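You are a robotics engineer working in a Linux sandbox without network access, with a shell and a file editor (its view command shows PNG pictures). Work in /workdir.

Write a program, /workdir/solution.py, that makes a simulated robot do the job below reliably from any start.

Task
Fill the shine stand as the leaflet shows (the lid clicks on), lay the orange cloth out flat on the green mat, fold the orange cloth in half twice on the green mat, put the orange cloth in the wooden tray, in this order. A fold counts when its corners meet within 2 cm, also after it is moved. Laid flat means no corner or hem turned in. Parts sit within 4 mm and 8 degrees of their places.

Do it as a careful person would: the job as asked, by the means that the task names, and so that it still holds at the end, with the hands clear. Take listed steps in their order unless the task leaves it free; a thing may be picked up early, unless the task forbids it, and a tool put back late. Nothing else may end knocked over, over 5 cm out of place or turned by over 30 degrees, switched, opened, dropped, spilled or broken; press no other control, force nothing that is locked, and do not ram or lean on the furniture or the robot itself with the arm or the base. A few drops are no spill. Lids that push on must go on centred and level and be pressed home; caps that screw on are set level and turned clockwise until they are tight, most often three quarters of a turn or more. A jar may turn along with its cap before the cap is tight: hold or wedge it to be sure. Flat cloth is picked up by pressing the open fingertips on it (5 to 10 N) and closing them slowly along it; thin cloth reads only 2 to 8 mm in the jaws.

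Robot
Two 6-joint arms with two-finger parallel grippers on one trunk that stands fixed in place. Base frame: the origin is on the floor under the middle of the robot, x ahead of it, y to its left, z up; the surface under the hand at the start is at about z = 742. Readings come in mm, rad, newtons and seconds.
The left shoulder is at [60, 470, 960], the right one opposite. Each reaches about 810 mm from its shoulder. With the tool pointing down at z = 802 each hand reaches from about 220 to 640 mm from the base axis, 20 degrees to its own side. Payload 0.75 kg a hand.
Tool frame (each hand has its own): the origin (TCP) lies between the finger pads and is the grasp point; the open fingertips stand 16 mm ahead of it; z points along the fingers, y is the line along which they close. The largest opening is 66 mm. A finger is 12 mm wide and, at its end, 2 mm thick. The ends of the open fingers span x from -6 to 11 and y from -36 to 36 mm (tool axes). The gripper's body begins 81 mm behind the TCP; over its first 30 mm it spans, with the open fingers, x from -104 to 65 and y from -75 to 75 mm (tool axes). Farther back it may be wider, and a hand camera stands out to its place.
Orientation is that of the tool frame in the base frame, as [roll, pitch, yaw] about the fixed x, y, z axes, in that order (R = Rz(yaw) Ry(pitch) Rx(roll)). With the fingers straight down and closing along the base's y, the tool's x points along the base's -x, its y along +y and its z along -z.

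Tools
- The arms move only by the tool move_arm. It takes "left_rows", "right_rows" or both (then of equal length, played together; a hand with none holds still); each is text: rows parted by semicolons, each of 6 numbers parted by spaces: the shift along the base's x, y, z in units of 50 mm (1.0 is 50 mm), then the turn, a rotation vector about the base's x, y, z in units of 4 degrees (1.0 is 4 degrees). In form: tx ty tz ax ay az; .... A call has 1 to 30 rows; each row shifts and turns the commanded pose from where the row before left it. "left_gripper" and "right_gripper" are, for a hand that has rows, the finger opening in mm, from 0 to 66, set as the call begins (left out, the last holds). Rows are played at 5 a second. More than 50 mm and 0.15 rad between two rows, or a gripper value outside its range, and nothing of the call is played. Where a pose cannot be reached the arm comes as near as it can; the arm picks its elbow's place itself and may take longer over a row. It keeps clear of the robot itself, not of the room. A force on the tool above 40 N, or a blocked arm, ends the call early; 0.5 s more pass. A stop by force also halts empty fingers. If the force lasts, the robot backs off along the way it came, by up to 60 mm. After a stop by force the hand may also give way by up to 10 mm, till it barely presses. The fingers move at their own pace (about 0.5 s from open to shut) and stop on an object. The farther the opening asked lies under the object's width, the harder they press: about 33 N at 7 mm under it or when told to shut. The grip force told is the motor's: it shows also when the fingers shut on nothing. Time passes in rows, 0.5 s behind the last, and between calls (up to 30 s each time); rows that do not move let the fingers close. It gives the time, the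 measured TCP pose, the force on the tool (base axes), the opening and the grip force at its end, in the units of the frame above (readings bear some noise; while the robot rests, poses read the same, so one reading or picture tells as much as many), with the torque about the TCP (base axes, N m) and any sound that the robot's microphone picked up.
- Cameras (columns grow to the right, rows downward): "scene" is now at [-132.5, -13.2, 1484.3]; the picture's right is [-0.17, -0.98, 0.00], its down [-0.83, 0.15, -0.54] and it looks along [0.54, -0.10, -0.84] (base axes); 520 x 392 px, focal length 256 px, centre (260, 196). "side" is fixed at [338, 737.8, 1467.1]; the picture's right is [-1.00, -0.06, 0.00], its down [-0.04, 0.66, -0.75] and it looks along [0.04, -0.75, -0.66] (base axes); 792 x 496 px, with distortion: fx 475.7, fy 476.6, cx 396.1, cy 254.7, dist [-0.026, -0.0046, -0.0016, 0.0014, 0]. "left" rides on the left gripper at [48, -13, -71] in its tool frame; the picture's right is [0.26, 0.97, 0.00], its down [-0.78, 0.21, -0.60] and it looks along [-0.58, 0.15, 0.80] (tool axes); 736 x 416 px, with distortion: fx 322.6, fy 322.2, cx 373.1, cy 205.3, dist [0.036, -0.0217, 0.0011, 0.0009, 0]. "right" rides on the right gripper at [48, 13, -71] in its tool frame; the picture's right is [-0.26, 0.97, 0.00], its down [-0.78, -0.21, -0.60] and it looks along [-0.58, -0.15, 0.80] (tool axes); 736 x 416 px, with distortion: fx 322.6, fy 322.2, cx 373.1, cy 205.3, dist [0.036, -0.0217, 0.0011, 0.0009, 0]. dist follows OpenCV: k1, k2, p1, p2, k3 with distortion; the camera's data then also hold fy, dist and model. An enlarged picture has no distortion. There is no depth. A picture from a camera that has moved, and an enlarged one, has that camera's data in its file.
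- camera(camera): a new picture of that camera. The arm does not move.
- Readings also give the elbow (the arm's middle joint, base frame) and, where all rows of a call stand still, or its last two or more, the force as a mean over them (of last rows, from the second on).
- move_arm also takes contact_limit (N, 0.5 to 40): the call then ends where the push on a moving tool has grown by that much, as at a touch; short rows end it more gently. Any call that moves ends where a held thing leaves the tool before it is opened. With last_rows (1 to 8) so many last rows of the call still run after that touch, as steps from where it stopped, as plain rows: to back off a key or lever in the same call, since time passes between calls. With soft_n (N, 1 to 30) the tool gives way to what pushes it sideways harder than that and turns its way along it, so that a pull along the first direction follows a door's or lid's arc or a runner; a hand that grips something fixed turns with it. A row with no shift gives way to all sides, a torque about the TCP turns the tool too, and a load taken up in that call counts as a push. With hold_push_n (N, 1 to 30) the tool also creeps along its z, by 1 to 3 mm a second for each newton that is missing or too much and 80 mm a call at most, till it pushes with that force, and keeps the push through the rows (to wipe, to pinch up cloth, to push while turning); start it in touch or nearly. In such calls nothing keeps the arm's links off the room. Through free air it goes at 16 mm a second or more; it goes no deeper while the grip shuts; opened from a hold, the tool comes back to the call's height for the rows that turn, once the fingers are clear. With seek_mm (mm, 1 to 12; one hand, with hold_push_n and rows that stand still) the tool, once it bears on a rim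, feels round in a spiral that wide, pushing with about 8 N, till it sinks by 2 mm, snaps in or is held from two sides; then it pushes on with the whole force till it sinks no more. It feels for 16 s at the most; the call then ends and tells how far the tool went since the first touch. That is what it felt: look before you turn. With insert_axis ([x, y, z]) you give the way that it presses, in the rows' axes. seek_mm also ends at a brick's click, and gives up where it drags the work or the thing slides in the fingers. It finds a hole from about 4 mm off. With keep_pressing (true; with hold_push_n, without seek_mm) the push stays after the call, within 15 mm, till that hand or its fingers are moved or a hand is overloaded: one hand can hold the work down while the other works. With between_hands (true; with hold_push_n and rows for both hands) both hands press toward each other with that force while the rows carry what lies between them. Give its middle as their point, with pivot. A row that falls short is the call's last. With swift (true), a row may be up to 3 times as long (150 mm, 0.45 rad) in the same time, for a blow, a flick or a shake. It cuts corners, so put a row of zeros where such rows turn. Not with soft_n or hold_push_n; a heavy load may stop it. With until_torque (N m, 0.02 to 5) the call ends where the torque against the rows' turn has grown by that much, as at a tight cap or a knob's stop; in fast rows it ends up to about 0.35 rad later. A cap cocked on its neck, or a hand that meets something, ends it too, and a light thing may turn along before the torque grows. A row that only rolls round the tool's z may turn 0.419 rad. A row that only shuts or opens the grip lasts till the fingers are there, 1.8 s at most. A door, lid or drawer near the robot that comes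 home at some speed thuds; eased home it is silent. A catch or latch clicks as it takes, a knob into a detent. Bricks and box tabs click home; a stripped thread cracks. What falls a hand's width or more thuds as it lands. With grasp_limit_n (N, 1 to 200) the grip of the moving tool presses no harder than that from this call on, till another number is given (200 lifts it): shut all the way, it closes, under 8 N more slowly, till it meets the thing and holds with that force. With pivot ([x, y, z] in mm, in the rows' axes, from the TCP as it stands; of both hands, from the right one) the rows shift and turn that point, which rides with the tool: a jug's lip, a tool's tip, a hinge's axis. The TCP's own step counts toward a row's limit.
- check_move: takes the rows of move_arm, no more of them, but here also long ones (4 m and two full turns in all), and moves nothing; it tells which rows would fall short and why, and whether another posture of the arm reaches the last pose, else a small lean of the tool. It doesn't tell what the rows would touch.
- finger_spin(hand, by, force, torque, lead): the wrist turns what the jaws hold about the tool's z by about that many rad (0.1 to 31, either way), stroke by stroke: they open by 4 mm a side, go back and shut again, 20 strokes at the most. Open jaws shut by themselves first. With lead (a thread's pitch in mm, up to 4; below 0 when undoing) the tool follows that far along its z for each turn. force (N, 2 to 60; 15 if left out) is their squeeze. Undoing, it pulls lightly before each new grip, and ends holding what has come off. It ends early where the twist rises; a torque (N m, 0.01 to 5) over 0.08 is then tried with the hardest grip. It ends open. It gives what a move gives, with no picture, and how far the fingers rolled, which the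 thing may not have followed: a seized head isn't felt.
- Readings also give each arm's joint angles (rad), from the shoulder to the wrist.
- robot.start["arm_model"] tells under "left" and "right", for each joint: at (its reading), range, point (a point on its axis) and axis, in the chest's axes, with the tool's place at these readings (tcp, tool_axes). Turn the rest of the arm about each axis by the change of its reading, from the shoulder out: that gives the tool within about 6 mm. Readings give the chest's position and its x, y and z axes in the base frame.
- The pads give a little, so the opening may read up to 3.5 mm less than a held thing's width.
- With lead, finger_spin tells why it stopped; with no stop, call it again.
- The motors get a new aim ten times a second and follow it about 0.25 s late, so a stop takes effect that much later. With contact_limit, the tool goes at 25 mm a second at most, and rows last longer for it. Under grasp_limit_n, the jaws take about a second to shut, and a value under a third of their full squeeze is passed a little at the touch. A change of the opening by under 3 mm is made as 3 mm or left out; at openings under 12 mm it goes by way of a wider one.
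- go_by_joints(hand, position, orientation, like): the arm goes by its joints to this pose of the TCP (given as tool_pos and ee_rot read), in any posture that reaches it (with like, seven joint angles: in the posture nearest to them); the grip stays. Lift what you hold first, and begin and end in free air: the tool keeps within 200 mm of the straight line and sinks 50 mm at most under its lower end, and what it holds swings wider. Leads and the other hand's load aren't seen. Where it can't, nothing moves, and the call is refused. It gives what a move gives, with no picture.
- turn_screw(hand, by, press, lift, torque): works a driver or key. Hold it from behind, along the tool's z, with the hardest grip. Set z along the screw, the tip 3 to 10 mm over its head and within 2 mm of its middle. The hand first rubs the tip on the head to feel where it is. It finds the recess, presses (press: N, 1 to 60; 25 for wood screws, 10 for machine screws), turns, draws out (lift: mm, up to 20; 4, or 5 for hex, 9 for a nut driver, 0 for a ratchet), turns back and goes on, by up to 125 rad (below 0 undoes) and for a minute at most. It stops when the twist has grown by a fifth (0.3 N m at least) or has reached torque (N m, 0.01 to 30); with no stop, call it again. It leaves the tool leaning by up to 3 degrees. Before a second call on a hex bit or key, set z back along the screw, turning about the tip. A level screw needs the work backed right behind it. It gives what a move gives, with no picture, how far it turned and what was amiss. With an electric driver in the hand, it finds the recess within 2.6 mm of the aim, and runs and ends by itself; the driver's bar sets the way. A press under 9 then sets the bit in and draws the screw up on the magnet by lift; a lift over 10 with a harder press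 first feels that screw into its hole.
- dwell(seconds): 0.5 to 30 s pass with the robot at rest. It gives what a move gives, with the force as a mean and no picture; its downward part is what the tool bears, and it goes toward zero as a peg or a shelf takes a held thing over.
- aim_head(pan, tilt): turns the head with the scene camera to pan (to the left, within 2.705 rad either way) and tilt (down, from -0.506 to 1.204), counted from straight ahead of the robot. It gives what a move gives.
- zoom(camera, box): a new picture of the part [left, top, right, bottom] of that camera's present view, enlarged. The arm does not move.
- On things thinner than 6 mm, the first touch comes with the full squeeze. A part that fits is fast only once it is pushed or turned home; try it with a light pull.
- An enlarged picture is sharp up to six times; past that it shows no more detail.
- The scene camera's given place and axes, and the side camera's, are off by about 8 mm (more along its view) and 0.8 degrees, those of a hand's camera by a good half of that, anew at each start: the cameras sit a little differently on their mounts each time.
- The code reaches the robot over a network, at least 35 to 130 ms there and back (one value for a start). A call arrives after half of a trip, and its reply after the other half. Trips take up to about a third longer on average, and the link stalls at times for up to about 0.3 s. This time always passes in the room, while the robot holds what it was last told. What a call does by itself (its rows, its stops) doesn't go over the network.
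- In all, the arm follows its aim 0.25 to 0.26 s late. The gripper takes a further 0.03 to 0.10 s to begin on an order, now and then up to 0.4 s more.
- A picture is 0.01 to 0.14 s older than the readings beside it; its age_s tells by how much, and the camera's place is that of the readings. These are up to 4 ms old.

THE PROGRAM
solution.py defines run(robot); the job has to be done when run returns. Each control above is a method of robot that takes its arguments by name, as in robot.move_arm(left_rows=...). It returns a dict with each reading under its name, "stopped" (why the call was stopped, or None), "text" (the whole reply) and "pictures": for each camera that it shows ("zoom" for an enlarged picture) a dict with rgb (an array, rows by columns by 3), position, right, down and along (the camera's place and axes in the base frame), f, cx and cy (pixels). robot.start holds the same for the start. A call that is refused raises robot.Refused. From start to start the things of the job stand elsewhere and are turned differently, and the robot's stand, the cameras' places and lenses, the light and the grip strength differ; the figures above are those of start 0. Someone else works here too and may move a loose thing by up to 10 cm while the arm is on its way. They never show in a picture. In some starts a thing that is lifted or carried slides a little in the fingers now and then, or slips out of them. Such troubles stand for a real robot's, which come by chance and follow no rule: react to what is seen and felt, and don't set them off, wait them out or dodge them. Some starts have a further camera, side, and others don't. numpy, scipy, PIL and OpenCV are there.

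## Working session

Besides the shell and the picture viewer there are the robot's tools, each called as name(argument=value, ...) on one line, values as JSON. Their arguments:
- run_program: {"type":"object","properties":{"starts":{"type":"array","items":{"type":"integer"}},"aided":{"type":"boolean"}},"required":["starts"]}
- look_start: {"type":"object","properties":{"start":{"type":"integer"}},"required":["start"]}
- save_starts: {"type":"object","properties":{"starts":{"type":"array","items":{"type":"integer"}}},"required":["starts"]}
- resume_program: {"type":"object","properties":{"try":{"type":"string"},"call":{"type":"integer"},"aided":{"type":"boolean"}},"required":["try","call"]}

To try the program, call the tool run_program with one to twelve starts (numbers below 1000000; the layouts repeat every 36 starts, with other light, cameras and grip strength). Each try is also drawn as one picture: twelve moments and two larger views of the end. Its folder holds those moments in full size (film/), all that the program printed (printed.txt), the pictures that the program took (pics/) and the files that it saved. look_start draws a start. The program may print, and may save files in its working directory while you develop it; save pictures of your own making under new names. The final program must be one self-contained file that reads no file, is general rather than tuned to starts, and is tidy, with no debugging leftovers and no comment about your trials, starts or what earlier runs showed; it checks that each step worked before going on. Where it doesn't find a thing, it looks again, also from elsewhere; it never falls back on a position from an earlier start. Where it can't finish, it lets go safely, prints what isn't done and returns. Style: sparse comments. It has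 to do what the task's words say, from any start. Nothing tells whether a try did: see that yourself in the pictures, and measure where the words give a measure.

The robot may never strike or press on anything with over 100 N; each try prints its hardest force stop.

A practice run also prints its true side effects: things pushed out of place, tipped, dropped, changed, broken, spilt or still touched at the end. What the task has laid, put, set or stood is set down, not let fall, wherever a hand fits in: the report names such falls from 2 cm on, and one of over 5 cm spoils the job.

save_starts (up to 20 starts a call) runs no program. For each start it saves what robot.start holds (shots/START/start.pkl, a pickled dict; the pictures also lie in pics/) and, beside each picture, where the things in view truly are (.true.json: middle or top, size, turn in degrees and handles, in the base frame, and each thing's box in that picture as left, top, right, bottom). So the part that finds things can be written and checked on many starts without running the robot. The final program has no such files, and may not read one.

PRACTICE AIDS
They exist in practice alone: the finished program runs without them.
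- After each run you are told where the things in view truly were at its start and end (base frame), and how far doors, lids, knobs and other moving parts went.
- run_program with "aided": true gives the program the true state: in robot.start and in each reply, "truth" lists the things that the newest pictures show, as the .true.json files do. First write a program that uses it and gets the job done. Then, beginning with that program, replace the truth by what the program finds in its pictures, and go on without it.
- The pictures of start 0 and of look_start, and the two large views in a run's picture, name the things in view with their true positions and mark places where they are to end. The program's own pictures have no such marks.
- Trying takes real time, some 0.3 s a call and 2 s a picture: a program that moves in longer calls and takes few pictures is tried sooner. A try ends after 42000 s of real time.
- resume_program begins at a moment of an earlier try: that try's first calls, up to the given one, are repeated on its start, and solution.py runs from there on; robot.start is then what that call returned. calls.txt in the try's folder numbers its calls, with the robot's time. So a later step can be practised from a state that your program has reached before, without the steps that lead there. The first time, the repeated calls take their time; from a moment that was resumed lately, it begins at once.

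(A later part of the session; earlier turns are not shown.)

run_program(starts=[32,68,104,140,176,212,12,48,84,120,156,192], aided=true)

```text
start 32: the program ran to its end; ended at 672 s after 443 calls; force stops 1, the hardest at 40 N; side effects: none; picture: runs/100_start32/film.png
truly, at the start (base frame, mm): small wax tin middle [475.0, 125.0, 754.0], turned 47.0 degrees; white lotion bottle middle [363.0, 171.0, 775.0], turned 76.0 degrees; red shine brush middle [460.0, 213.0, 755.0], turned 163.0 degrees; dauber middle [505.0, 280.0, 797.0], turned -90.0 degrees; blue tin lid middle [611.0, 325.0, 745.0], turned -119.0 degrees; orange cloth middle [557.0, -133.0, 753.0], its own corners [[646.0, -33.0, 744.0], [709.0, -178.0, 743.0], [503.0, -273.0, 743.0], [382.0, -41.0, 743.0]], 52% lying open; green mat top [595.0, -150.0, 742.0], turned -90.0 degrees; wooden tray top [565.0, -500.0, 745.0], turned -90.0 degrees; steel shank middle [455.0, 400.0, 762.0], turned 0.0 degrees; cork filler middle [560.0, 400.0, 762.0], turned 0.0 degrees; pale heel lift middle [455.0, 491.0, 763.0], turned -90.0 degrees; dark heel lift middle [560.0, 491.0, 763.0], turned -90.0 degrees
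truly, at the end (base frame, mm): small wax tin middle [595.0, 226.0, 762.0], turned 108.0 degrees; white lotion bottle middle [595.0, 131.0, 783.0], turned 91.0 degrees; red shine brush middle [655.0, 201.0, 763.0], turned 90.0 degrees; dauber middle [656.0, 109.0, 801.0], turned -14.0 degrees; blue tin lid middle [595.0, 226.0, 774.0], turned -90.0 degrees; orange cloth middle [561.0, -495.0, 751.0], its own corners [[647.0, -423.0, 751.0], [640.0, -427.0, 746.0], [649.0, -429.0, 746.0], [650.0, -441.0, 750.0]], 24% lying open; green mat top [595.0, -150.0, 742.0], turned -90.0 degrees; wooden tray top [565.0, -500.0, 745.0], turned -90.0 degrees; pale heel lift middle [455.0, 491.0, 763.0], turned -90.0 degrees; steel shank middle [455.0, 400.0, 762.0], turned 0.0 degrees; dark heel lift middle [455.0, 586.0, 763.0], turned -90.0 degrees; dark heel lift middle [560.0, 491.0, 763.0], turned -90.0 degrees; cork filler middle [560.0, 400.0, 762.0], turned 0.0 degrees; pale heel lift middle [560.0, 586.0, 763.0], turned -90.0 degrees; wooden tray middle [565.0, -500.0, 753.0], turned -90.0 degrees
Trying again: the cloth did not turn
The job is done.

start 68: the program ran to its end; ended at 507 s after 333 calls; force stops 0; side effects: none; picture: runs/100_start68/film.png
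truly, at the start (base frame, mm): small wax tin middle [475.0, 125.0, 754.0], turned 47.0 degrees; white lotion bottle middle [363.0, 171.0, 775.0], turned 76.0 degrees; red shine brush middle [460.0, 213.0, 755.0], turned 163.0 degrees; dauber middle [505.0, 280.0, 797.0], turned -90.0 degrees; blue tin lid middle [611.0, 325.0, 745.0], turned -119.0 degrees; orange cloth middle [557.0, -133.0, 753.0], its own corners [[646.0, -34.0, 744.0], [709.0, -179.0, 743.0], [503.0, -273.0, 743.0], [382.0, -41.0, 743.0]], 52% lying open; green mat top [595.0, -150.0, 742.0], turned -90.0 degrees; wooden tray top [565.0, -500.0, 745.0], turned -90.0 degrees
truly, at the end (base frame, mm): small wax tin middle [595.0, 226.0, 762.0], turned 111.0 degrees; white lotion bottle middle [595.0, 131.0, 783.0], turned 89.0 degrees; red shine brush middle [656.0, 201.0, 763.0], turned 90.0 degrees; dauber middle [656.0, 109.0, 801.0], turned -3.0 degrees; blue tin lid middle [595.0, 226.0, 774.0], turned -90.0 degrees; orange cloth middle [558.0, -494.0, 751.0], its own corners [[646.0, -421.0, 754.0], [632.0, -421.0, 746.0], [643.0, -423.0, 746.0], [642.0, -428.0, 752.0]], 24% lying open; green mat top [595.0, -150.0, 742.0], turned -90.0 degrees; wooden tray top [565.0, -500.0, 745.0], turned -90.0 degrees; pale heel lift middle [455.0, 491.0, 763.0], turned -90.0 degrees; steel shank middle [455.0, 400.0, 762.0], turned 0.0 degrees; dark heel lift middle [455.0, 586.0, 763.0], turned -90.0 degrees; dark heel lift middle [560.0, 491.0, 763.0], turned -90.0 degrees; cork filler middle [560.0, 400.0, 762.0], turned 0.0 degrees; pale heel lift middle [560.0, 586.0, 763.0], turned -90.0 degrees; wooden tray middle [565.0, -500.0, 753.0], turned -90.0 degrees
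The job is done.

start 104: the program ran to its end; ended at 532 s after 352 calls; force stops 0; side effects: none; picture: runs/100_start104/film.png
truly, at the start (base frame, mm): small wax tin middle [475.0, 125.0, 754.0], turned 47.0 degrees; white lotion bottle middle [363.0, 171.0, 775.0], turned 76.0 degrees; red shine brush middle [460.0, 213.0, 755.0], turned 163.0 degrees; dauber middle [505.0, 280.0, 797.0], turned -90.0 degrees; blue tin lid middle [611.0, 325.0, 745.0], turned -119.0 degrees; orange cloth middle [557.0, -133.0, 753.0], its own corners [[646.0, -34.0, 744.0], [709.0, -179.0, 743.0], [503.0, -273.0, 743.0], [382.0, -41.0, 743.0]], 52% lying open; green mat top [595.0, -150.0, 742.0], turned -90.0 degrees; wooden tray top [565.0, -500.0, 745.0], turned -90.0 degrees; steel shank middle [455.0, 400.0, 762.0], turned 0.0 degrees; cork filler middle [560.0, 400.0, 762.0], turned 0.0 degrees; pale heel lift middle [455.0, 491.0, 763.0], turned -90.0 degrees; dark heel lift middle [560.0, 491.0, 763.0], turned -90.0 degrees
truly, at the end (base frame, mm): small wax tin middle [595.0, 226.0, 762.0], turned 106.0 degrees; white lotion bottle middle [595.0, 131.0, 783.0], turned 91.0 degrees; red shine brush middle [655.0, 200.0, 763.0], turned 90.0 degrees; dauber middle [655.0, 109.0, 801.0], turned -4.0 degrees; blue tin lid middle [595.0, 226.0, 774.0], turned -90.0 degrees; orange cloth middle [560.0, -494.0, 750.0], its own corners [[645.0, -418.0, 752.0], [642.0, -422.0, 746.0], [646.0, -425.0, 746.0], [636.0, -424.0, 750.0]], 26% lying open; green mat top [595.0, -150.0, 742.0], turned -90.0 degrees; wooden tray top [565.0, -500.0, 745.0], turned -90.0 degrees; pale heel lift middle [455.0, 491.0, 763.0], turned -90.0 degrees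; steel shank middle [455.0, 400.0, 762.0], turned 0.0 degrees; dark heel lift middle [455.0, 586.0, 763.0], turned -90.0 degrees; dark heel lift middle [560.0, 491.0, 763.0], turned -90.0 degrees; cork filler middle [560.0, 400.0, 762.0], turned 0.0 degrees; pale heel lift middle [560.0, 586.0, 763.0], turned -90.0 degrees; wooden tray middle [565.0, -500.0, 753.0], turned -90.0 degrees
The job is done.

start 140: the program ran to its end; ended at 514 s after 342 calls; force stops 0; side effects: none; picture: runs/100_start140/film.png
truly, at the start (base frame, mm): small wax tin middle [475.0, 125.0, 754.0], turned 47.0 degrees; white lotion bottle middle [363.0, 171.0, 775.0], turned 76.0 degrees; red shine brush middle [460.0, 213.0, 755.0], turned 163.0 degrees; dauber middle [505.0, 280.0, 797.0], turned -90.0 degrees; blue tin lid middle [611.0, 325.0, 745.0], turned -119.0 degrees; orange cloth middle [557.0, -133.0, 753.0], its own corners [[646.0, -34.0, 744.0], [709.0, -179.0, 743.0], [503.0, -273.0, 743.0], [382.0, -41.0, 743.0]], 52% lying open; green mat top [595.0, -150.0, 742.0], turned -90.0 degrees; wooden tray top [565.0, -500.0, 745.0], turned -90.0 degrees; dark heel lift middle [455.0, 586.0, 763.0], turned -90.0 degrees; pale heel lift middle [455.0, 491.0, 763.0], turned -90.0 degrees; pale heel lift middle [560.0, 586.0, 763.0], turned -90.0 degrees; dark heel lift middle [560.0, 491.0, 763.0], turned -90.0 degrees; steel shank middle [455.0, 400.0, 762.0], turned 0.0 degrees
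truly, at the end (base frame, mm): small wax tin middle [595.0, 226.0, 762.0], turned 107.0 degrees; white lotion bottle middle [595.0, 131.0, 783.0], turned 91.0 degrees; red shine brush middle [655.0, 201.0, 763.0], turned 90.0 degrees; dauber middle [657.0, 109.0, 801.0], turned -1.0 degrees; blue tin lid middle [595.0, 226.0, 774.0], turned -87.0 degrees; orange cloth middle [558.0, -497.0, 751.0], its own corners [[651.0, -432.0, 748.0], [631.0, -428.0, 746.0], [643.0, -430.0, 746.0], [635.0, -430.0, 749.0]], 26% lying open; green mat top [595.0, -150.0, 742.0], turned -90.0 degrees; wooden tray top [565.0, -500.0, 745.0], turned -90.0 degrees; pale heel lift middle [455.0, 491.0, 763.0], turned -90.0 degrees; steel shank middle [455.0, 400.0, 762.0], turned 0.0 degrees; dark heel lift middle [455.0, 586.0, 763.0], turned -90.0 degrees; dark heel lift middle [560.0, 491.0, 763.0], turned -90.0 degrees; cork filler middle [560.0, 400.0, 762.0], turned 0.0 degrees; pale heel lift middle [560.0, 586.0, 763.0], turned -90.0 degrees; wooden tray middle [565.0, -500.0, 753.0], turned -90.0 degrees
Trying again: the cloth did not turn
The job is done.

start 176: the program ran to its end; ended at 864 s after 518 calls; force stops 0; side effects: none; picture: runs/100_start176/film.png
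truly, at the start (base frame, mm): small wax tin middle [475.0, 125.0, 754.0], turned 47.0 degrees; white lotion bottle middle [363.0, 171.0, 775.0], turned 76.0 degrees; red shine brush middle [460.0, 213.0, 755.0], turned 163.0 degrees; dauber middle [505.0, 280.0, 797.0], turned -90.0 degrees; blue tin lid middle [611.0, 325.0, 745.0], turned -119.0 degrees; orange cloth middle [557.0, -133.0, 753.0], its own corners [[646.0, -34.0, 744.0], [709.0, -179.0, 743.0], [503.0, -273.0, 743.0], [382.0, -41.0, 743.0]], 52% lying open; green mat top [595.0, -150.0, 742.0], turned -90.0 degrees; wooden tray top [565.0, -500.0, 745.0], turned -90.0 degrees; dark heel lift middle [455.0, 586.0, 763.0], turned -90.0 degrees; pale heel lift middle [455.0, 491.0, 763.0], turned -90.0 degrees; pale heel lift middle [560.0, 586.0, 763.0], turned -90.0 degrees; dark heel lift middle [560.0, 491.0, 763.0], turned -90.0 degrees; steel shank middle [455.0, 400.0, 762.0], turned 0.0 degrees; ribbed top piece middle [665.0, 586.0, 763.0], turned -90.0 degrees; leather midsole middle [590.0, 975.0, 762.0], turned 0.0 degrees; cork filler middle [560.0, 400.0, 762.0], turned 0.0 degrees
truly, at the end (base frame, mm): white lotion bottle middle [595.0, 131.0, 783.0], turned 91.0 degrees; red shine brush middle [656.0, 201.0, 763.0], turned 90.0 degrees; dauber middle [657.0, 109.0, 801.0], turned -2.0 degrees; blue tin lid middle [595.0, 226.0, 774.0], turned -87.0 degrees; orange cloth middle [477.0, -129.0, 751.0], its own corners [[389.0, -17.0, 754.0], [544.0, -157.0, 743.0], [449.0, -308.0, 747.0], [466.0, -22.0, 743.0]], 45% lying open; green mat top [595.0, -150.0, 742.0], turned -90.0 degrees; wooden tray top [565.0, -500.0, 745.0], turned -90.0 degrees; pale heel lift middle [455.0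, 491.0, 763.0], turned -90.0 degrees; steel shank middle [455.0, 400.0, 762.0], turned 0.0 degrees; dark heel lift middle [455.0, 586.0, 763.0], turned -90.0 degrees; dark heel lift middle [560.0, 491.0, 763.0], turned -90.0 degrees; cork filler middle [560.0, 400.0, 762.0], turned 0.0 degrees; pale heel lift middle [560.0, 586.0, 763.0], turned -90.0 degrees; wooden tray middle [565.0, -500.0, 753.0], turned -90.0 degrees
Laying the cloth out again: the corners of the first fold do not meet
Laying the cloth out again: the cloth does not lie flat
Trying again: both layers came up
Trying again: the pinch missed
Trying again: the pinch missed
Trying again: the pinch missed
Laying the cloth out again: the pinch missed
Trying again: the pinch missed
Trying again: the pinch missed
Trying again: the pinch missed
Laying the cloth out again: the cloth does not lie flat
Trying again: both layers came up
Trying again: both layers came up
Trying again: both layers came up
Trying again: both layers came up
Trying again: both layers came up
Laying the cloth out again: the cloth does not lie flat
Stopped: the cloth could not be folded neatly. Not done: lay the cloth flat and fold it twice; put the cloth in the tray.

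start 212: the program ran to its end; ended at 742 s after 470 calls; force stops 0; side effects: none; picture: runs/100_start212/film.png
truly, at the start (base frame, mm): small wax tin middle [475.0, 125.0, 754.0], turned 47.0 degrees; white lotion bottle middle [363.0, 171.0, 775.0], turned 76.0 degrees; red shine brush middle [460.0, 213.0, 755.0], turned 163.0 degrees; dauber middle [505.0, 280.0, 797.0], turned -90.0 degrees; blue tin lid middle [611.0, 325.0, 745.0], turned -119.0 degrees; orange cloth middle [557.0, -133.0, 753.0], its own corners [[646.0, -34.0, 744.0], [709.0, -179.0, 743.0], [503.0, -273.0, 743.0], [382.0, -41.0, 743.0]], 52% lying open; green mat top [595.0, -150.0, 742.0], turned -90.0 degrees; wooden tray top [565.0, -500.0, 745.0], turned -90.0 degrees; dark heel lift middle [455.0, 586.0, 763.0], turned -90.0 degrees; pale heel lift middle [455.0, 491.0, 763.0], turned -90.0 degrees; pale heel lift middle [560.0, 586.0, 763.0], turned -90.0 degrees; dark heel lift middle [560.0, 491.0, 763.0], turned -90.0 degrees; steel shank middle [455.0, 400.0, 762.0], turned 0.0 degrees
truly, at the end (base frame, mm): small wax tin middle [595.0, 226.0, 762.0], turned 112.0 degrees; white lotion bottle middle [595.0, 131.0, 783.0], turned 91.0 degrees; red shine brush middle [656.0, 201.0, 763.0], turned -91.0 degrees; dauber middle [657.0, 109.0, 801.0], turned -1.0 degrees; blue tin lid middle [595.0, 226.0, 774.0], turned -87.0 degrees; orange cloth middle [566.0, -495.0, 750.0], its own corners [[653.0, -424.0, 747.0], [656.0, -426.0, 746.0], [655.0, -431.0, 748.0], [640.0, -433.0, 751.0]], 27% lying open; green mat top [595.0, -150.0, 742.0], turned -90.0 degrees; wooden tray top [565.0, -500.0, 745.0], turned -90.0 degrees; pale heel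 lift middle [455.0, 491.0, 763.0], turned -90.0 degrees; steel shank middle [455.0, 400.0, 762.0], turned 0.0 degrees; dark heel lift middle [455.0, 586.0, 763.0], turned -90.0 degrees; dark heel lift middle [560.0, 491.0, 763.0], turned -90.0 degrees; cork filler middle [560.0, 400.0, 762.0], turned 0.0 degrees; wooden tray middle [565.0, -500.0, 753.0], turned -90.0 degrees; pale heel lift middle [560.0, 586.0, 763.0], turned -90.0 degrees
Laying the cloth out again: the corners of the first fold do not meet
Laying the cloth out again: the cloth does not lie flat
Laying the cloth out again: the cloth does not lie flat
The job is done.

start 12: the program ran to its end; ended at 532 s after 349 calls; force stops 0; side effects: none; picture: runs/100_start12/film.png
truly, at the start (base frame, mm): small wax tin middle [349.0, 92.0, 754.0], turned -71.0 degrees; white lotion bottle middle [372.0, 274.0, 775.0], turned 178.0 degrees; red shine brush middle [445.0, 120.0, 755.0], turned -109.0 degrees; dauber middle [455.0, 230.0, 797.0], turned -90.0 degrees; blue tin lid middle [451.0, 293.0, 745.0], turned 69.0 degrees; orange cloth middle [505.0, -187.0, 753.0], its own corners [[593.0, -87.0, 744.0], [657.0, -232.0, 743.0], [455.0, -328.0, 743.0], [330.0, -96.0, 743.0]], 52% lying open; green mat top [545.0, -200.0, 742.0], turned -90.0 degrees; wooden tray top [515.0, -550.0, 745.0], turned -90.0 degrees; wooden tray middle [515.0, -550.0, 753.0], turned -90.0 degrees; steel shank middle [405.0, 350.0, 762.0], turned 0.0 degrees
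truly, at the end (base frame, mm): small wax tin middle [545.0, 176.0, 762.0], turned -65.0 degrees; white lotion bottle middle [545.0, 81.0, 783.0], turned -167.0 degrees; red shine brush middle [605.0, 151.0, 763.0], turned 90.0 degrees; dauber middle [606.0, 60.0, 801.0], turned -74.0 degrees; blue tin lid middle [545.0, 176.0, 774.0], turned 140.0 degrees; orange cloth middle [509.0, -542.0, 750.0], its own corners [[597.0, -468.0, 755.0], [593.0, -474.0, 746.0], [598.0, -475.0, 747.0], [585.0, -473.0, 751.0]], 25% lying open; green mat top [545.0, -200.0, 742.0], turned -90.0 degrees; wooden tray top [515.0, -550.0, 745.0], turned -90.0 degrees; pale heel lift middle [405.0, 441.0, 763.0], turned -90.0 degrees; dark heel lift middle [405.0, 536.0, 763.0], turned -90.0 degrees; steel shank middle [405.0, 350.0, 762.0], turned 0.0 degrees; dark heel lift middle [510.0, 441.0, 763.0], turned -90.0 degrees; pale heel lift middle [510.0, 536.0, 763.0], turned -90.0 degrees; wooden tray middle [515.0, -550.0, 753.0], turned -90.0 degrees; cork filler middle [510.0, 350.0, 762.0], turned 0.0 degrees; steel toe plate middle [616.0, 438.0, 761.0], turned -90.0 degrees
The job is done.

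start 48: the program ran to its end; ended at 417 s after 255 calls; force stops 0; side effects: none; picture: runs/100_start48/film.png
truly, at the start (base frame, mm): small wax tin middle [349.0, 92.0, 754.0], turned -71.0 degrees; white lotion bottle middle [372.0, 274.0, 775.0], turned 178.0 degrees; red shine brush middle [445.0, 120.0, 755.0], turned -109.0 degrees; dauber middle [455.0, 230.0, 797.0], turned -90.0 degrees; blue tin lid middle [451.0, 293.0, 745.0], turned 69.0 degrees; orange cloth middle [505.0, -187.0, 753.0], its own corners [[593.0, -87.0, 744.0], [657.0, -232.0, 743.0], [455.0, -328.0, 743.0], [330.0, -95.0, 743.0]], 52% lying open; green mat top [545.0, -200.0, 742.0], turned -90.0 degrees; wooden tray top [515.0, -550.0, 745.0], turned -90.0 degrees; steel shank middle [405.0, 350.0, 762.0], turned 0.0 degrees; cork filler middle [510.0, 350.0, 762.0], turned 0.0 degrees; pale heel lift middle [405.0, 441.0, 763.0], turned -90.0 degrees
truly, at the end (base frame, mm): small wax tin middle [545.0, 176.0, 762.0], turned -56.0 degrees; white lotion bottle middle [545.0, 81.0, 783.0], turned 134.0 degrees; red shine brush middle [606.0, 151.0, 763.0], turned 90.0 degrees; dauber middle [606.0, 60.0, 801.0], turned -105.0 degrees; blue tin lid middle [545.0, 176.0, 774.0], turned 142.0 degrees; orange cloth middle [534.0, -133.0, 748.0], its own corners [[499.0, 36.0, 741.0], [446.0, -247.0, 748.0], [509.0, -289.0, 745.0], [515.0, 0.0, 753.0]], 43% lying open; green mat top [545.0, -200.0, 742.0], turned -90.0 degrees; wooden tray top [515.0, -550.0, 745.0], turned -90.0 degrees; pale heel lift middle [405.0, 441.0, 763.0], turned -90.0 degrees; dark heel lift middle [405.0, 536.0, 763.0], turned -90.0 degrees; steel shank middle [405.0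, 350.0, 762.0], turned 0.0 degrees; dark heel lift middle [510.0, 441.0, 763.0], turned -90.0 degrees; pale heel lift middle [510.0, 536.0, 763.0], turned -90.0 degrees; cork filler middle [510.0, 350.0, 762.0], turned 0.0 degrees; wooden tray middle [515.0, -550.0, 753.0], turned -90.0 degrees; steel toe plate middle [616.0, 439.0, 761.0], turned -90.0 degrees
Laying the cloth out again: the corners of the first fold do not meet
Laying the cloth out again: the cloth does not lie flat
Laying the cloth out again: something is in the way of the left hand
Laying the cloth out again: something is in the way of the left hand
Laying the cloth out again: something is in the way of the left hand
Stopped: the cloth could not be folded neatly. Not done: lay the cloth flat and fold it twice; put the cloth in the tray.

start 84: the program ran to its end; ended at 487 s after 329 calls; force stops 0; side effects: none; picture: runs/100_start84/film.png
truly, at the start (base frame, mm): small wax tin middle [349.0, 92.0, 754.0], turned -71.0 degrees; white lotion bottle middle [372.0, 274.0, 775.0], turned 178.0 degrees; red shine brush middle [445.0, 120.0, 755.0], turned -109.0 degrees; dauber middle [455.0, 230.0, 797.0], turned -90.0 degrees; blue tin lid middle [451.0, 293.0, 745.0], turned 69.0 degrees; orange cloth middle [505.0, -187.0, 753.0], its own corners [[593.0, -87.0, 744.0], [657.0, -232.0, 743.0], [455.0, -328.0, 743.0], [330.0, -96.0, 743.0]], 52% lying open; green mat top [545.0, -200.0, 742.0], turned -90.0 degrees; wooden tray top [515.0, -550.0, 745.0], turned -90.0 degrees; steel shank middle [405.0, 350.0, 762.0], turned 0.0 degrees; cork filler middle [510.0, 350.0, 762.0], turned 0.0 degrees; pale heel lift middle [405.0, 441.0, 763.0], turned -90.0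 degrees; dark heel lift middle [510.0, 441.0, 763.0], turned -90.0 degrees
truly, at the end (base frame, mm): small wax tin middle [547.0, 175.0, 762.0], turned -52.0 degrees; white lotion bottle middle [545.0, 81.0, 783.0], turned 129.0 degrees; red shine brush middle [607.0, 150.0, 763.0], turned 90.0 degrees; dauber middle [606.0, 60.0, 801.0], turned -75.0 degrees; blue tin lid middle [547.0, 175.0, 774.0], turned 142.0 degrees; orange cloth middle [514.0, -542.0, 750.0], its own corners [[608.0, -471.0, 750.0], [596.0, -475.0, 746.0], [599.0, -475.0, 747.0], [598.0, -477.0, 749.0]], 25% lying open; green mat top [545.0, -200.0, 742.0], turned -90.0 degrees; wooden tray top [515.0, -550.0, 745.0], turned -90.0 degrees; pale heel lift middle [405.0, 441.0, 763.0], turned -90.0 degrees; dark heel lift middle [405.0, 536.0, 763.0], turned -90.0 degrees; steel shank middle [405.0, 350.0, 762.0], turned 0.0 degrees; dark heel lift middle [510.0, 441.0, 763.0], turned -90.0 degrees; pale heel lift middle [510.0, 536.0, 763.0], turned -90.0 degrees; cork filler middle [510.0, 350.0, 762.0], turned 0.0 degrees; wooden tray middle [515.0, -550.0, 753.0], turned -90.0 degrees; steel toe plate middle [616.0, 438.0, 761.0], turned -90.0 degrees
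The job is done.

start 120: the program ran to its end; ended at 506 s after 344 calls; force stops 0; side effects: none; picture: runs/100_start120/film.png
truly, at the start (base frame, mm): small wax tin middle [349.0, 92.0, 754.0], turned -71.0 degrees; white lotion bottle middle [372.0, 274.0, 775.0], turned 178.0 degrees; red shine brush middle [445.0, 120.0, 755.0], turned -109.0 degrees; dauber middle [455.0, 230.0, 797.0], turned -90.0 degrees; blue tin lid middle [451.0, 293.0, 745.0], turned 69.0 degrees; orange cloth middle [505.0, -187.0, 753.0], its own corners [[593.0, -87.0, 744.0], [657.0, -232.0, 743.0], [455.0, -328.0, 743.0], [330.0, -95.0, 743.0]], 52% lying open; green mat top [545.0, -200.0, 742.0], turned -90.0 degrees; wooden tray top [515.0, -550.0, 745.0], turned -90.0 degrees; steel shank middle [405.0, 350.0, 762.0], turned 0.0 degrees; cork filler middle [510.0, 350.0, 762.0], turned 0.0 degrees; pale heel lift middle [405.0, 441.0, 763.0], turned -90.0 degrees; dark heel lift middle [510.0, 441.0, 763.0], turned -90.0 degrees
truly, at the end (base frame, mm): small wax tin middle [546.0, 176.0, 762.0], turned -55.0 degrees; white lotion bottle middle [545.0, 81.0, 783.0], turned -168.0 degrees; red shine brush middle [605.0, 151.0, 763.0], turned 90.0 degrees; dauber middle [606.0, 59.0, 801.0], turned -75.0 degrees; blue tin lid middle [546.0, 176.0, 774.0], turned 141.0 degrees; orange cloth middle [511.0, -540.0, 750.0], its own corners [[599.0, -464.0, 752.0], [595.0, -470.0, 746.0], [599.0, -472.0, 746.0], [584.0, -468.0, 750.0]], 26% lying open; green mat top [545.0, -200.0, 742.0], turned -90.0 degrees; wooden tray top [515.0, -550.0, 745.0], turned -90.0 degrees; pale heel lift middle [405.0, 441.0, 763.0], turned -90.0 degrees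; dark heel lift middle [405.0, 536.0, 763.0], turned -90.0 degrees; steel shank middle [405.0, 350.0, 762.0], turned 0.0 degrees; dark heel lift middle [510.0, 441.0, 763.0], turned -90.0 degrees; pale heel lift middle [510.0, 536.0, 763.0], turned -90.0 degrees; wooden tray middle [515.0, -550.0, 753.0], turned -90.0 degrees; cork filler middle [510.0, 350.0, 762.0], turned 0.0 degrees; steel toe plate middle [616.0, 439.0, 761.0], turned -90.0 degrees
The job is done.

start 156: the program ran to its end; ended at 551 s after 368 calls; force stops 0; side effects: none; picture: runs/100_start156/film.png
truly, at the start (base frame, mm): small wax tin middle [349.0, 92.0, 754.0], turned -71.0 degrees; white lotion bottle middle [372.0, 274.0, 775.0], turned 178.0 degrees; red shine brush middle [445.0, 120.0, 755.0], turned -109.0 degrees; dauber middle [455.0, 230.0, 797.0], turned -90.0 degrees; blue tin lid middle [451.0, 293.0, 745.0], turned 69.0 degrees; orange cloth middle [505.0, -187.0, 753.0], its own corners [[593.0, -87.0, 744.0], [657.0, -232.0, 743.0], [455.0, -328.0, 743.0], [330.0, -96.0, 743.0]], 52% lying open; green mat top [545.0, -200.0, 742.0], turned -90.0 degrees; wooden tray top [515.0, -550.0, 745.0], turned -90.0 degrees; steel shank middle [405.0, 350.0, 762.0], turned 0.0 degrees; cork filler middle [510.0, 350.0, 762.0], turned 0.0 degrees; pale heel lift middle [405.0, 441.0, 763.0], turned -90.0 degrees
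truly, at the end (base frame, mm): white lotion bottle middle [545.0, 81.0, 783.0], turned 134.0 degrees; red shine brush middle [606.0, 150.0, 763.0], turned 90.0 degrees; dauber middle [606.0, 58.0, 801.0], turned -74.0 degrees; blue tin lid middle [545.0, 175.0, 774.0], turned 141.0 degrees; orange cloth middle [508.0, -539.0, 751.0], its own corners [[601.0, -470.0, 747.0], [584.0, -471.0, 746.0], [595.0, -475.0, 746.0], [593.0, -480.0, 748.0]], 25% lying open; green mat top [545.0, -200.0, 742.0], turned -90.0 degrees; wooden tray top [515.0, -550.0, 745.0], turned -90.0 degrees; pale heel lift middle [405.0, 441.0, 763.0], turned -90.0 degrees; dark heel lift middle [405.0, 536.0, 763.0], turned -90.0 degrees; steel shank middle [405.0, 350.0, 762.0], turned 0.0 degrees; dark heel lift middle [510.0, 441.0, 763.0], turned -90.0 degrees; pale heel lift middle [510.0, 536.0, 763.0], turned -90.0 degrees; cork filler middle [510.0, 350.0, 762.0], turned 0.0 degrees; wooden tray middle [515.0, -550.0, 753.0], turned -90.0 degrees; steel toe plate middle [616.0, 438.0, 761.0], turned -90.0 degrees; ribbed top piece middle [615.0, 536.0, 763.0], turned -90.0 degrees
Laying the cloth out again: a move was cut short
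The job is done.

start 192: the program ran to its end; ended at 516 s after 335 calls; force stops 0; side effects: none; picture: runs/100_start192/film.png
truly, at the start (base frame, mm): small wax tin middle [349.0, 92.0, 754.0], turned -71.0 degrees; white lotion bottle middle [372.0, 274.0, 775.0], turned 178.0 degrees; red shine brush middle [445.0, 120.0, 755.0], turned -109.0 degrees; dauber middle [455.0, 230.0, 797.0], turned -90.0 degrees; blue tin lid middle [451.0, 293.0, 745.0], turned 69.0 degrees; orange cloth middle [505.0, -187.0, 753.0], its own corners [[593.0, -87.0, 744.0], [657.0, -232.0, 743.0], [455.0, -328.0, 743.0], [330.0, -96.0, 743.0]], 52% lying open; green mat top [545.0, -200.0, 742.0], turned -90.0 degrees; wooden tray top [515.0, -550.0, 745.0], turned -90.0 degrees; steel shank middle [405.0, 350.0, 762.0], turned 0.0 degrees; cork filler middle [510.0, 350.0, 762.0], turned 0.0 degrees; wooden tray middle [515.0, -550.0, 753.0], turned -90.0 degrees; pale heel lift middle [405.0, 441.0, 763.0], turned -90.0 degrees
truly, at the end (base frame, mm): small wax tin middle [545.0, 176.0, 762.0], turned -54.0 degrees; white lotion bottle middle [545.0, 81.0, 783.0], turned -167.0 degrees; red shine brush middle [605.0, 151.0, 763.0], turned 90.0 degrees; dauber middle [606.0, 59.0, 801.0], turned -75.0 degrees; blue tin lid middle [545.0, 176.0, 774.0], turned 142.0 degrees; orange cloth middle [513.0, -540.0, 750.0], its own corners [[607.0, -470.0, 751.0], [591.0, -472.0, 746.0], [597.0, -473.0, 747.0], [598.0, -474.0, 749.0]], 26% lying open; green mat top [545.0, -200.0, 742.0], turned -90.0 degrees; wooden tray top [515.0, -550.0, 745.0], turned -90.0 degrees; pale heel lift middle [405.0, 441.0, 763.0], turned -90.0 degrees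; dark heel lift middle [405.0, 536.0, 763.0], turned -90.0 degrees; steel shank middle [405.0, 350.0, 762.0], turned 0.0 degrees; dark heel lift middle [510.0, 441.0, 763.0], turned -90.0 degrees; pale heel lift middle [510.0, 536.0, 763.0], turned -90.0 degrees; wooden tray middle [515.0, -550.0, 753.0], turned -90.0 degrees; cork filler middle [510.0, 350.0, 762.0], turned 0.0 degrees; steel toe plate middle [616.0, 438.0, 761.0], turned -90.0 degrees
The job is done.
```

```bash
cd /workdir && cp dev/solution_098.py solution.py; for s in 32 68 104 140 176 212 12 48 84 120 156 192; do echo "== $s"; grep -h '^far\|NOTE flat\|^is_flat\|RESULT f\|RESULT pat\|RESULT stow\|SAY\|TROUBLE\|TEXT sing\|TEXT close\|STOPPED\|DONE' runs/099_start$s/log.txt | grep -v "RESULT flat" | cut -c1-140; done
```

```text
== 32
== 68
== 104
== 140
== 176
== 212
== 12
== 48
== 84
== 120
== 156
== 192grep: runs/099_start32/log.txt: No such file or directory
grep: runs/099_start68/log.txt: No such file or directory
grep: runs/099_start104/log.txt: No such file or directory
grep: runs/099_start140/log.txt: No such file or directory
grep: runs/099_start176/log.txt: No such file or directory
grep: runs/099_start212/log.txt: No such file or directory
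grep: runs/099_start12/log.txt: No such file or directory
grep: runs/099_start48/log.txt: No such file or directory
grep: runs/099_start84/log.txt: No such file or directory
grep: runs/099_start120/log.txt: No such file or directory
grep: runs/099_start156/log.txt: No such file or directory
grep: runs/099_start192/log.txt: No such file or directory
```

```bash
cd /workdir; cmp solution.py dev/solution_098.py && echo restored; for s in 32 68 104 140 176 212 12 48 84 120 156 192; do echo "== $s"; grep -h '^far\|NOTE flat\|^is_flat\|RESULT f\|RESULT pat\|RESULT stow\|SAY\|TROUBLE\|TEXT sing\|TEXT close\|STOPPED\|DONE\|^gaps\|NOTE bad' runs/100_start$s/log.txt | grep -v "RESULT flat" | cut -c1-140 | head -22; done
```

```text
restored
== 32
TEXT sing 211 left q4 0.13 span 559 [('insert', 234), ('put', 314)]
TEXT sing 212 left q4 0.13 span 524 [('insert', 235), ('put', 314)]
TEXT sing 213 left q4 0.13 span 524 [('insert', 235), ('put', 314)]
TEXT sing 214 left q4 0.11 span 524 [('insert', 240), ('put', 314)]
TEXT sing 215 left q4 0.06 span 524 [('insert', 240), ('put', 314)]
TEXT sing 216 left q4 0.09 span 524 [('insert', 247), ('put', 314)]
TEXT sing 217 left q4 0.06 span 524 [('insert', 240), ('put', 314)]
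TEXT sing 218 left q4 0.08 span 525 [('insert', 247), ('put', 314)]
TEXT sing 219 left q4 0.06 span 524 [('insert', 240), ('put', 314)]
TEXT sing 220 left q4 0.08 span 525 [('insert', 247), ('put', 314)]
TEXT sing 221 left q4 0.06 span 524 [('insert', 240), ('put', 314)]
TEXT sing 222 left q4 0.08 span 526 [('insert', 247), ('put', 314)]
TEXT sing 223 left q4 0.06 span 524 [('insert', 240), ('put', 314)]
TEXT sing 225 left q4 0.10 span 526 [('travel', 165), ('put', 314)]
STOPPED 226 stopped in row 4 (left hand): the force on the tool passed its limit at 40 N (the readings are from after the stop); the command
TEXT sing 229 left q4 0.17 span 536 [('insert', 234), ('put', 314)]
TEXT sing 233 left q4 0.17 span 535 [('insert', 240), ('put', 314)]
TEXT sing 234 left q4 0.19 span 535 [('insert', 247), ('put', 314)]
TEXT sing 235 left q4 0.17 span 535 [('insert', 240), ('put', 314)]
TEXT sing 236 left q4 0.19 span 536 [('insert', 247), ('put', 314)]
TEXT sing 237 left q4 0.17 span 535 [('insert', 240), ('put', 314)]
TEXT sing 238 left q4 0.18 span 536 [('insert', 247), ('put', 314)]
== 68
far 351.67996536484225
TEXT sing 172 left q4 0.20 span 593 [('spread', 232), ('attempt', 170)]
NOTE flat0 FL,FR,NR,NL [[124,209,2],[172,-79,1],[-170,-152,1],[-214,139,4]] seen 
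is_flat [301,354,291,354] [2,2,1,1] [83,88,93,81] 0 1.011
NOTE flat FL,FR,NR,NL [[124,209,2],[172,-79,1],[-175,-153,1],[-224,140,0]] seen 
is_flat [301,354,291,354] [2,2,1,1] [83,88,93,81] 0 1.011
gaps 1 [[-8,2],[-9,-11]]
RESULT f1 xy 9 3d 9 [[3, -6, 3], [-4, -8, 0]]
TEXT sing 258 right q4 0.17 span 370 [('fold_again', 415), ('attempt', 170)]
RESULT f2 xy 14 3d 17 [[-4,3,8],[-5,9,1],[-3,-4,1],[-16,1,10]]
RESULT pat xy 15 3d 17
RESULT face xy 13 3d 14
RESULT stow xy 14 3d 16 [[51,-271,12],[37,-271,4],[48,-273,4],[47,-278,10]]
DONE
== 104
far 347.90155973575645
NOTE flat0 FL,FR,NR,NL [[127,208,1],[170,-80,1],[-173,-149,1],[-214,141,3]] seen 
is_flat [302,349,290,356] [2,3,1,1] [86,92,92,81] 0 1.013
NOTE flat FL,FR,NR,NL [[127,208,1],[170,-80,1],[-174,-150,1],[-222,145,0]] seen 
is_flat [302,349,290,356] [2,3,1,1] [86,92,92,81] 0 1.013
gaps 1 [[-8,2],[-3,-11]]
RESULT f1 xy 11 3d 12 [[7, -8, 2], [0, -9, 1]]
TEXT sing 270 right q4 0.17 span 370 [('fold_again', 415), ('attempt', 170)]
RESULT f2 xy 13 3d 15 [[-5,-2,12],[-11,1,1],[-4,-4,2],[-12,6,9]]
RESULT pat xy 13 3d 14
RESULT face xy 14 3d 15
RESULT stow xy 11 3d 11 [[50,-268,10],[47,-272,4],[51,-275,4],[41,-274,8]]
DONE
== 140
far 349.74664550405794
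NOTE flat0 FL,FR,NR,NL [[134,199,1],[173,-91,1],[-169,-153,3],[-214,138,1]] seen 
is_flat [301,352,291,358] [2,3,1,2] [85,89,95,80] 0 1.016
NOTE flat FL,FR,NR,NL [[134,199,1],[172,-91,1],[-175,-154,1],[-218,141,1]] seen 
is_flat [301,352,291,358] [2,3,1,2] [85,89,95,80] 0 1.016
gaps 1 [[-9,1],[-7,-7]]
RESULT f1 xy 8 3d 8 [[7, -2, 2], [-4, -3, 0]]
TEXT sing 254 right q4 0.17 span 374 [('fold_again', 415), ('attempt', 170)]
RESULT f2 xy 12 3d 14 [[-2,1,8],[1,9,1],[0,-2,1],[-3,10,8]]
RESULT pat xy 17 3d 17
SAY face_tray the cloth did not turn
RESULT face xy 17 3d 17
RESULT stow xy 20 3d 20 [[56,-282,6],[36,-278,4],[48,-280,4],[40,-280,7]]
DONE
== 176
far 355.1334515819872
TEXT sing 156 left q4 0.30 span 600 [('spread', 231), ('attempt', 170)]
NOTE flat0 FL,FR,NR,NL [[115,215,2],[170,-70,1],[-172,-152,1],[-216,136,5]] seen 
is_flat [299,349,288,357] [1,2,1,1] [90,93,96,82] 0 1.013
NOTE flat FL,FR,NR,NL [[115,215,2],[169,-70,1],[-172,-153,1],[-233,137,-1]] seen 
is_flat [299,349,288,357] [1,2,1,1] [90,93,96,82] 0 1.013
gaps 1 [[-17,4],[-13,8]]
NOTE bad1 FL,FR,NR,NL [[-201,233,-1],[-199,-60,1],[-215,-55,1],[-183,228,2]] seen 
SAY fold_once the corners of the first fold do not meet
far 351.45645915875605
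TEXT sing 206 left q4 0.30 span 600 [('spread', 231), ('attempt', 170)]
NOTE flat0 FL,FR,NR,NL [[87,221,2],[151,-68,1],[-145,-134,1],[-207,138,1]] seen 
SAY flatten the cloth does not lie flat
TEXT close 241 gap 999 body 247 stand 19
TEXT close 242 gap 999 body 247 stand 19
TEXT close 243 gap 999 body 247 stand 19
SAY turn_over both layers came up
TEXT close 271 gap 999 body 263 stand 16
TEXT close 272 gap 999 body 263 stand 16
TEXT close 273 gap 999 body 263 stand 16
SAY spread the pinch missed
SAY spread the pinch missed
== 212
far 350.93754908080484
TEXT sing 158 left q4 0.28 span 599 [('spread', 231), ('attempt', 170)]
NOTE flat0 FL,FR,NR,NL [[132,203,1],[171,-86,1],[-172,-151,1],[-212,140,1]] seen 
is_flat [301,351,290,355] [2,2,2,2] [85,92,95,82] 0 1.012
NOTE flat FL,FR,NR,NL [[132,203,1],[171,-86,1],[-174,-153,1],[-218,142,1]] seen 
is_flat [301,351,290,355] [2,2,2,2] [85,92,95,82] 0 1.012
gaps 1 [[-7,0],[-12,-8]]
NOTE bad1 FL,FR,NR,NL [[-192,219,1],[-193,-74,1],[-202,-80,1],[-188,216,3]] seen 
SAY fold_once the corners of the first fold do not meet
far 354.1378806145824
TEXT sing 209 left q4 0.28 span 599 [('spread', 231), ('attempt', 170)]
NOTE flat0 FL,FR,NR,NL [[-83,-24,1],[-87,-132,1],[-176,-146,1],[-217,138,1]] seen 
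SAY flatten the cloth does not lie flat
far 350.93754908080484
TEXT sing 264 left q4 0.28 span 599 [('spread', 231), ('attempt', 170)]
NOTE flat0 FL,FR,NR,NL [[115,212,1],[173,-80,13],[-174,-152,1],[-217,135,1]] seen 
is_flat [300,371,303,360] [2,2,1,2] [83,90,67,85] 0 1.033
is_flat [300,367,304,357] [2,2,1,2] [83,91,67,85] 0 1.03
SAY flatten the cloth does not lie flat
far 350.93754908080484
TEXT sing 308 left q4 0.28 span 599 [('spread', 231), ('attempt', 170)]
NOTE flat0 FL,FR,NR,NL [[134,203,1],[175,-94,13],[-173,-146,1],[-208,146,3]] seen 
== 12
far 365.58974066394353
TEXT sing 193 left q4 0.20 span 593 [('spread', 232), ('attempt', 170)]
NOTE flat0 FL,FR,NR,NL [[134,198,2],[172,-90,1],[-170,-150,1],[-213,141,1]] seen 
is_flat [303,354,290,356] [1,3,1,2] [87,86,94,80] 0 1.02
NOTE flat FL,FR,NR,NL [[134,198,2],[172,-90,1],[-177,-153,1],[-217,145,1]] seen 
is_flat [303,354,290,356] [1,3,1,2] [87,86,94,80] 0 1.02
gaps 1 [[-10,2],[-1,-10]]
RESULT f1 xy 9 3d 9 [[6, -5, 2], [-3, -6, 0]]
TEXT sing 281 right q4 0.16 span 331 [('fold_again', 419), ('attempt', 170)]
RESULT f2 xy 12 3d 14 [[0,-2,11],[-6,2,1],[-2,-4,1],[-7,7,8]]
RESULT pat xy 13 3d 13
RESULT face xy 13 3d 13
RESULT stow xy 13 3d 14 [[52,-268,13],[48,-274,4],[53,-275,5],[40,-273,9]]
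DONE
== 48
far 372.58612172840617
TEXT sing 164 left q4 0.30 span 603 [('spread', 231), ('attempt', 170)]
TEXT sing 165 left q4 0.23 span 598 [('spread', 232), ('attempt', 170)]
NOTE flat0 FL,FR,NR,NL [[115,208,1],[168,-79,1],[-174,-152,1],[-219,137,5]] seen 
is_flat [300,355,291,355] [2,3,1,2] [87,89,94,81] 0 1.016
NOTE flat FL,FR,NR,NL [[115,208,1],[167,-79,1],[-181,-155,1],[-231,138,-1]] seen 
is_flat [300,355,291,355] [2,3,1,2] [87,89,94,81] 0 1.016
gaps 1 [[-10,1],[-10,-3]]
NOTE bad1 FL,FR,NR,NL [[-195,220,1],[-189,-75,1],[-202,-75,1],[-174,215,3]] seen 
SAY fold_once the corners of the first fold do not meet
far 373.7606338503914
TEXT sing 212 left q4 0.31 span 603 [('spread', 231), ('attempt', 170)]
TEXT sing 213 left q4 0.23 span 598 [('spread', 232), ('attempt', 170)]
NOTE flat0 FL,FR,NR,NL [[-53,-51,1],[-159,-114,1],[-156,-145,1],[-190,138,9]] seen 
SAY flatten the cloth does not lie flat
SAY turn_over something is in the way of the left hand
SAY spread something is in the way of the left hand
SAY turn_over something is in the way of the left hand
TROUBLE the cloth could not be folded neatly
== 84
far 369.87879306871343
TEXT sing 168 left q4 0.27 span 600 [('spread', 231), ('attempt', 170)]
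NOTE flat0 FL,FR,NR,NL [[127,207,2],[172,-82,1],[-168,-150,1],[-215,139,3]] seen 
is_flat [299,353,292,353] [3,3,1,2] [83,92,95,82] 0 1.013
NOTE flat FL,FR,NR,NL [[127,207,2],[172,-82,1],[-175,-151,1],[-221,141,1]] seen 
is_flat [299,353,292,353] [3,3,1,2] [83,92,95,82] 0 1.013
gaps 1 [[-5,1],[3,-14]]
RESULT f1 xy 9 3d 10 [[5, -7, 2], [4, -7, 1]]
TEXT sing 259 right q4 0.16 span 323 [('fold_again', 419), ('attempt', 170)]
RESULT f2 xy 12 3d 15 [[-2,-7,11],[-11,-2,1],[-4,-7,2],[-13,-3,9]]
RESULT pat xy 11 3d 12
RESULT face xy 13 3d 13
RESULT stow xy 13 3d 13 [[63,-271,8],[51,-275,4],[54,-275,5],[53,-277,7]]
DONE
== 120
far 363.8129944367736
TEXT sing 173 left q4 0.20 span 593 [('spread', 232), ('attempt', 170)]
NOTE flat0 FL,FR,NR,NL [[132,200,1],[170,-89,1],[-170,-152,2],[-216,138,1]] seen 
is_flat [300,351,290,354] [3,3,2,2] [82,87,94,83] 0 1.01
NOTE flat FL,FR,NR,NL [[132,200,1],[170,-89,1],[-176,-155,1],[-217,138,1]] seen 
is_flat [300,351,290,354] [3,3,2,2] [82,87,94,83] 0 1.01
gaps 1 [[-6,1],[7,-16]]
RESULT f1 xy 10 3d 10 [[5, -7, 2], [4, -9, 1]]
TEXT sing 268 right q4 0.17 span 323 [('fold_again', 419), ('attempt', 170)]
RESULT f2 xy 14 3d 15 [[1,-6,10],[-11,-3,1],[-3,-7,2],[-6,7,7]]
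RESULT pat xy 15 3d 16
RESULT face xy 14 3d 15
RESULT stow xy 16 3d 16 [[54,-264,10],[50,-270,4],[54,-272,4],[39,-268,8]]
DONE
== 156
far 371.25762789981263
TEXT sing 214 left q4 0.31 span 602 [('spread', 231), ('attempt', 170)]
NOTE flat0 FL,FR,NR,NL [[118,210,1],[169,-77,1],[-173,-151,1],[-215,139,5]] seen 
is_flat [299,354,291,352] [2,3,1,2] [83,90,94,84] 0 1.01
NOTE flat FL,FR,NR,NL [[118,210,1],[169,-77,1],[-177,-152,1],[-227,141,-1]] seen 
is_flat [299,354,291,352] [2,3,1,2] [83,90,94,84] 0 1.01
gaps 1 [[-13,2],[-2,-5]]
RESULT f1 xy 16 3d 16 [[15, -5, 2], [-8, -3, 0]]
TEXT close 292 gap 34 body -1 stand 75
TEXT sing 305 right q4 0.15 span 317 [('fold_again', 419), ('attempt', 170)]
SAY fold_again a move was cut short
RESULT face xy 15 3d 15
RESULT stow xy 17 3d 17 [[56,-270,5],[39,-271,4],[50,-275,4],[48,-280,6]]
DONE
== 192
far 366.95200507165725
TEXT sing 169 left q4 0.28 span 600 [('spread', 231), ('attempt', 170)]
NOTE flat0 FL,FR,NR,NL [[133,195,2],[171,-93,1],[-172,-156,1],[-216,135,1]] seen 
is_flat [302,355,289,355] [1,3,1,2] [86,89,94,81] 0 1.018
NOTE flat FL,FR,NR,NL [[133,195,2],[170,-93,1],[-179,-156,1],[-219,141,1]] seen 
is_flat [302,355,289,355] [1,3,1,2] [86,89,94,81] 0 1.018
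gaps 1 [[-9,1],[1,-13]]
RESULT f1 xy 10 3d 10 [[1, -6, 2], [-3, -9, 0]]
TEXT sing 261 right q4 0.16 span 329 [('fold_again', 419), ('attempt', 170)]
RESULT f2 xy 12 3d 16 [[-1,-5,11],[-10,4,1],[-1,-3,2],[-13,-2,8]]
RESULT pat xy 12 3d 15
RESULT face xy 12 3d 14
RESULT stow xy 16 3d 17 [[62,-270,9],[46,-272,4],[52,-273,5],[53,-274,7]]
DONE
```

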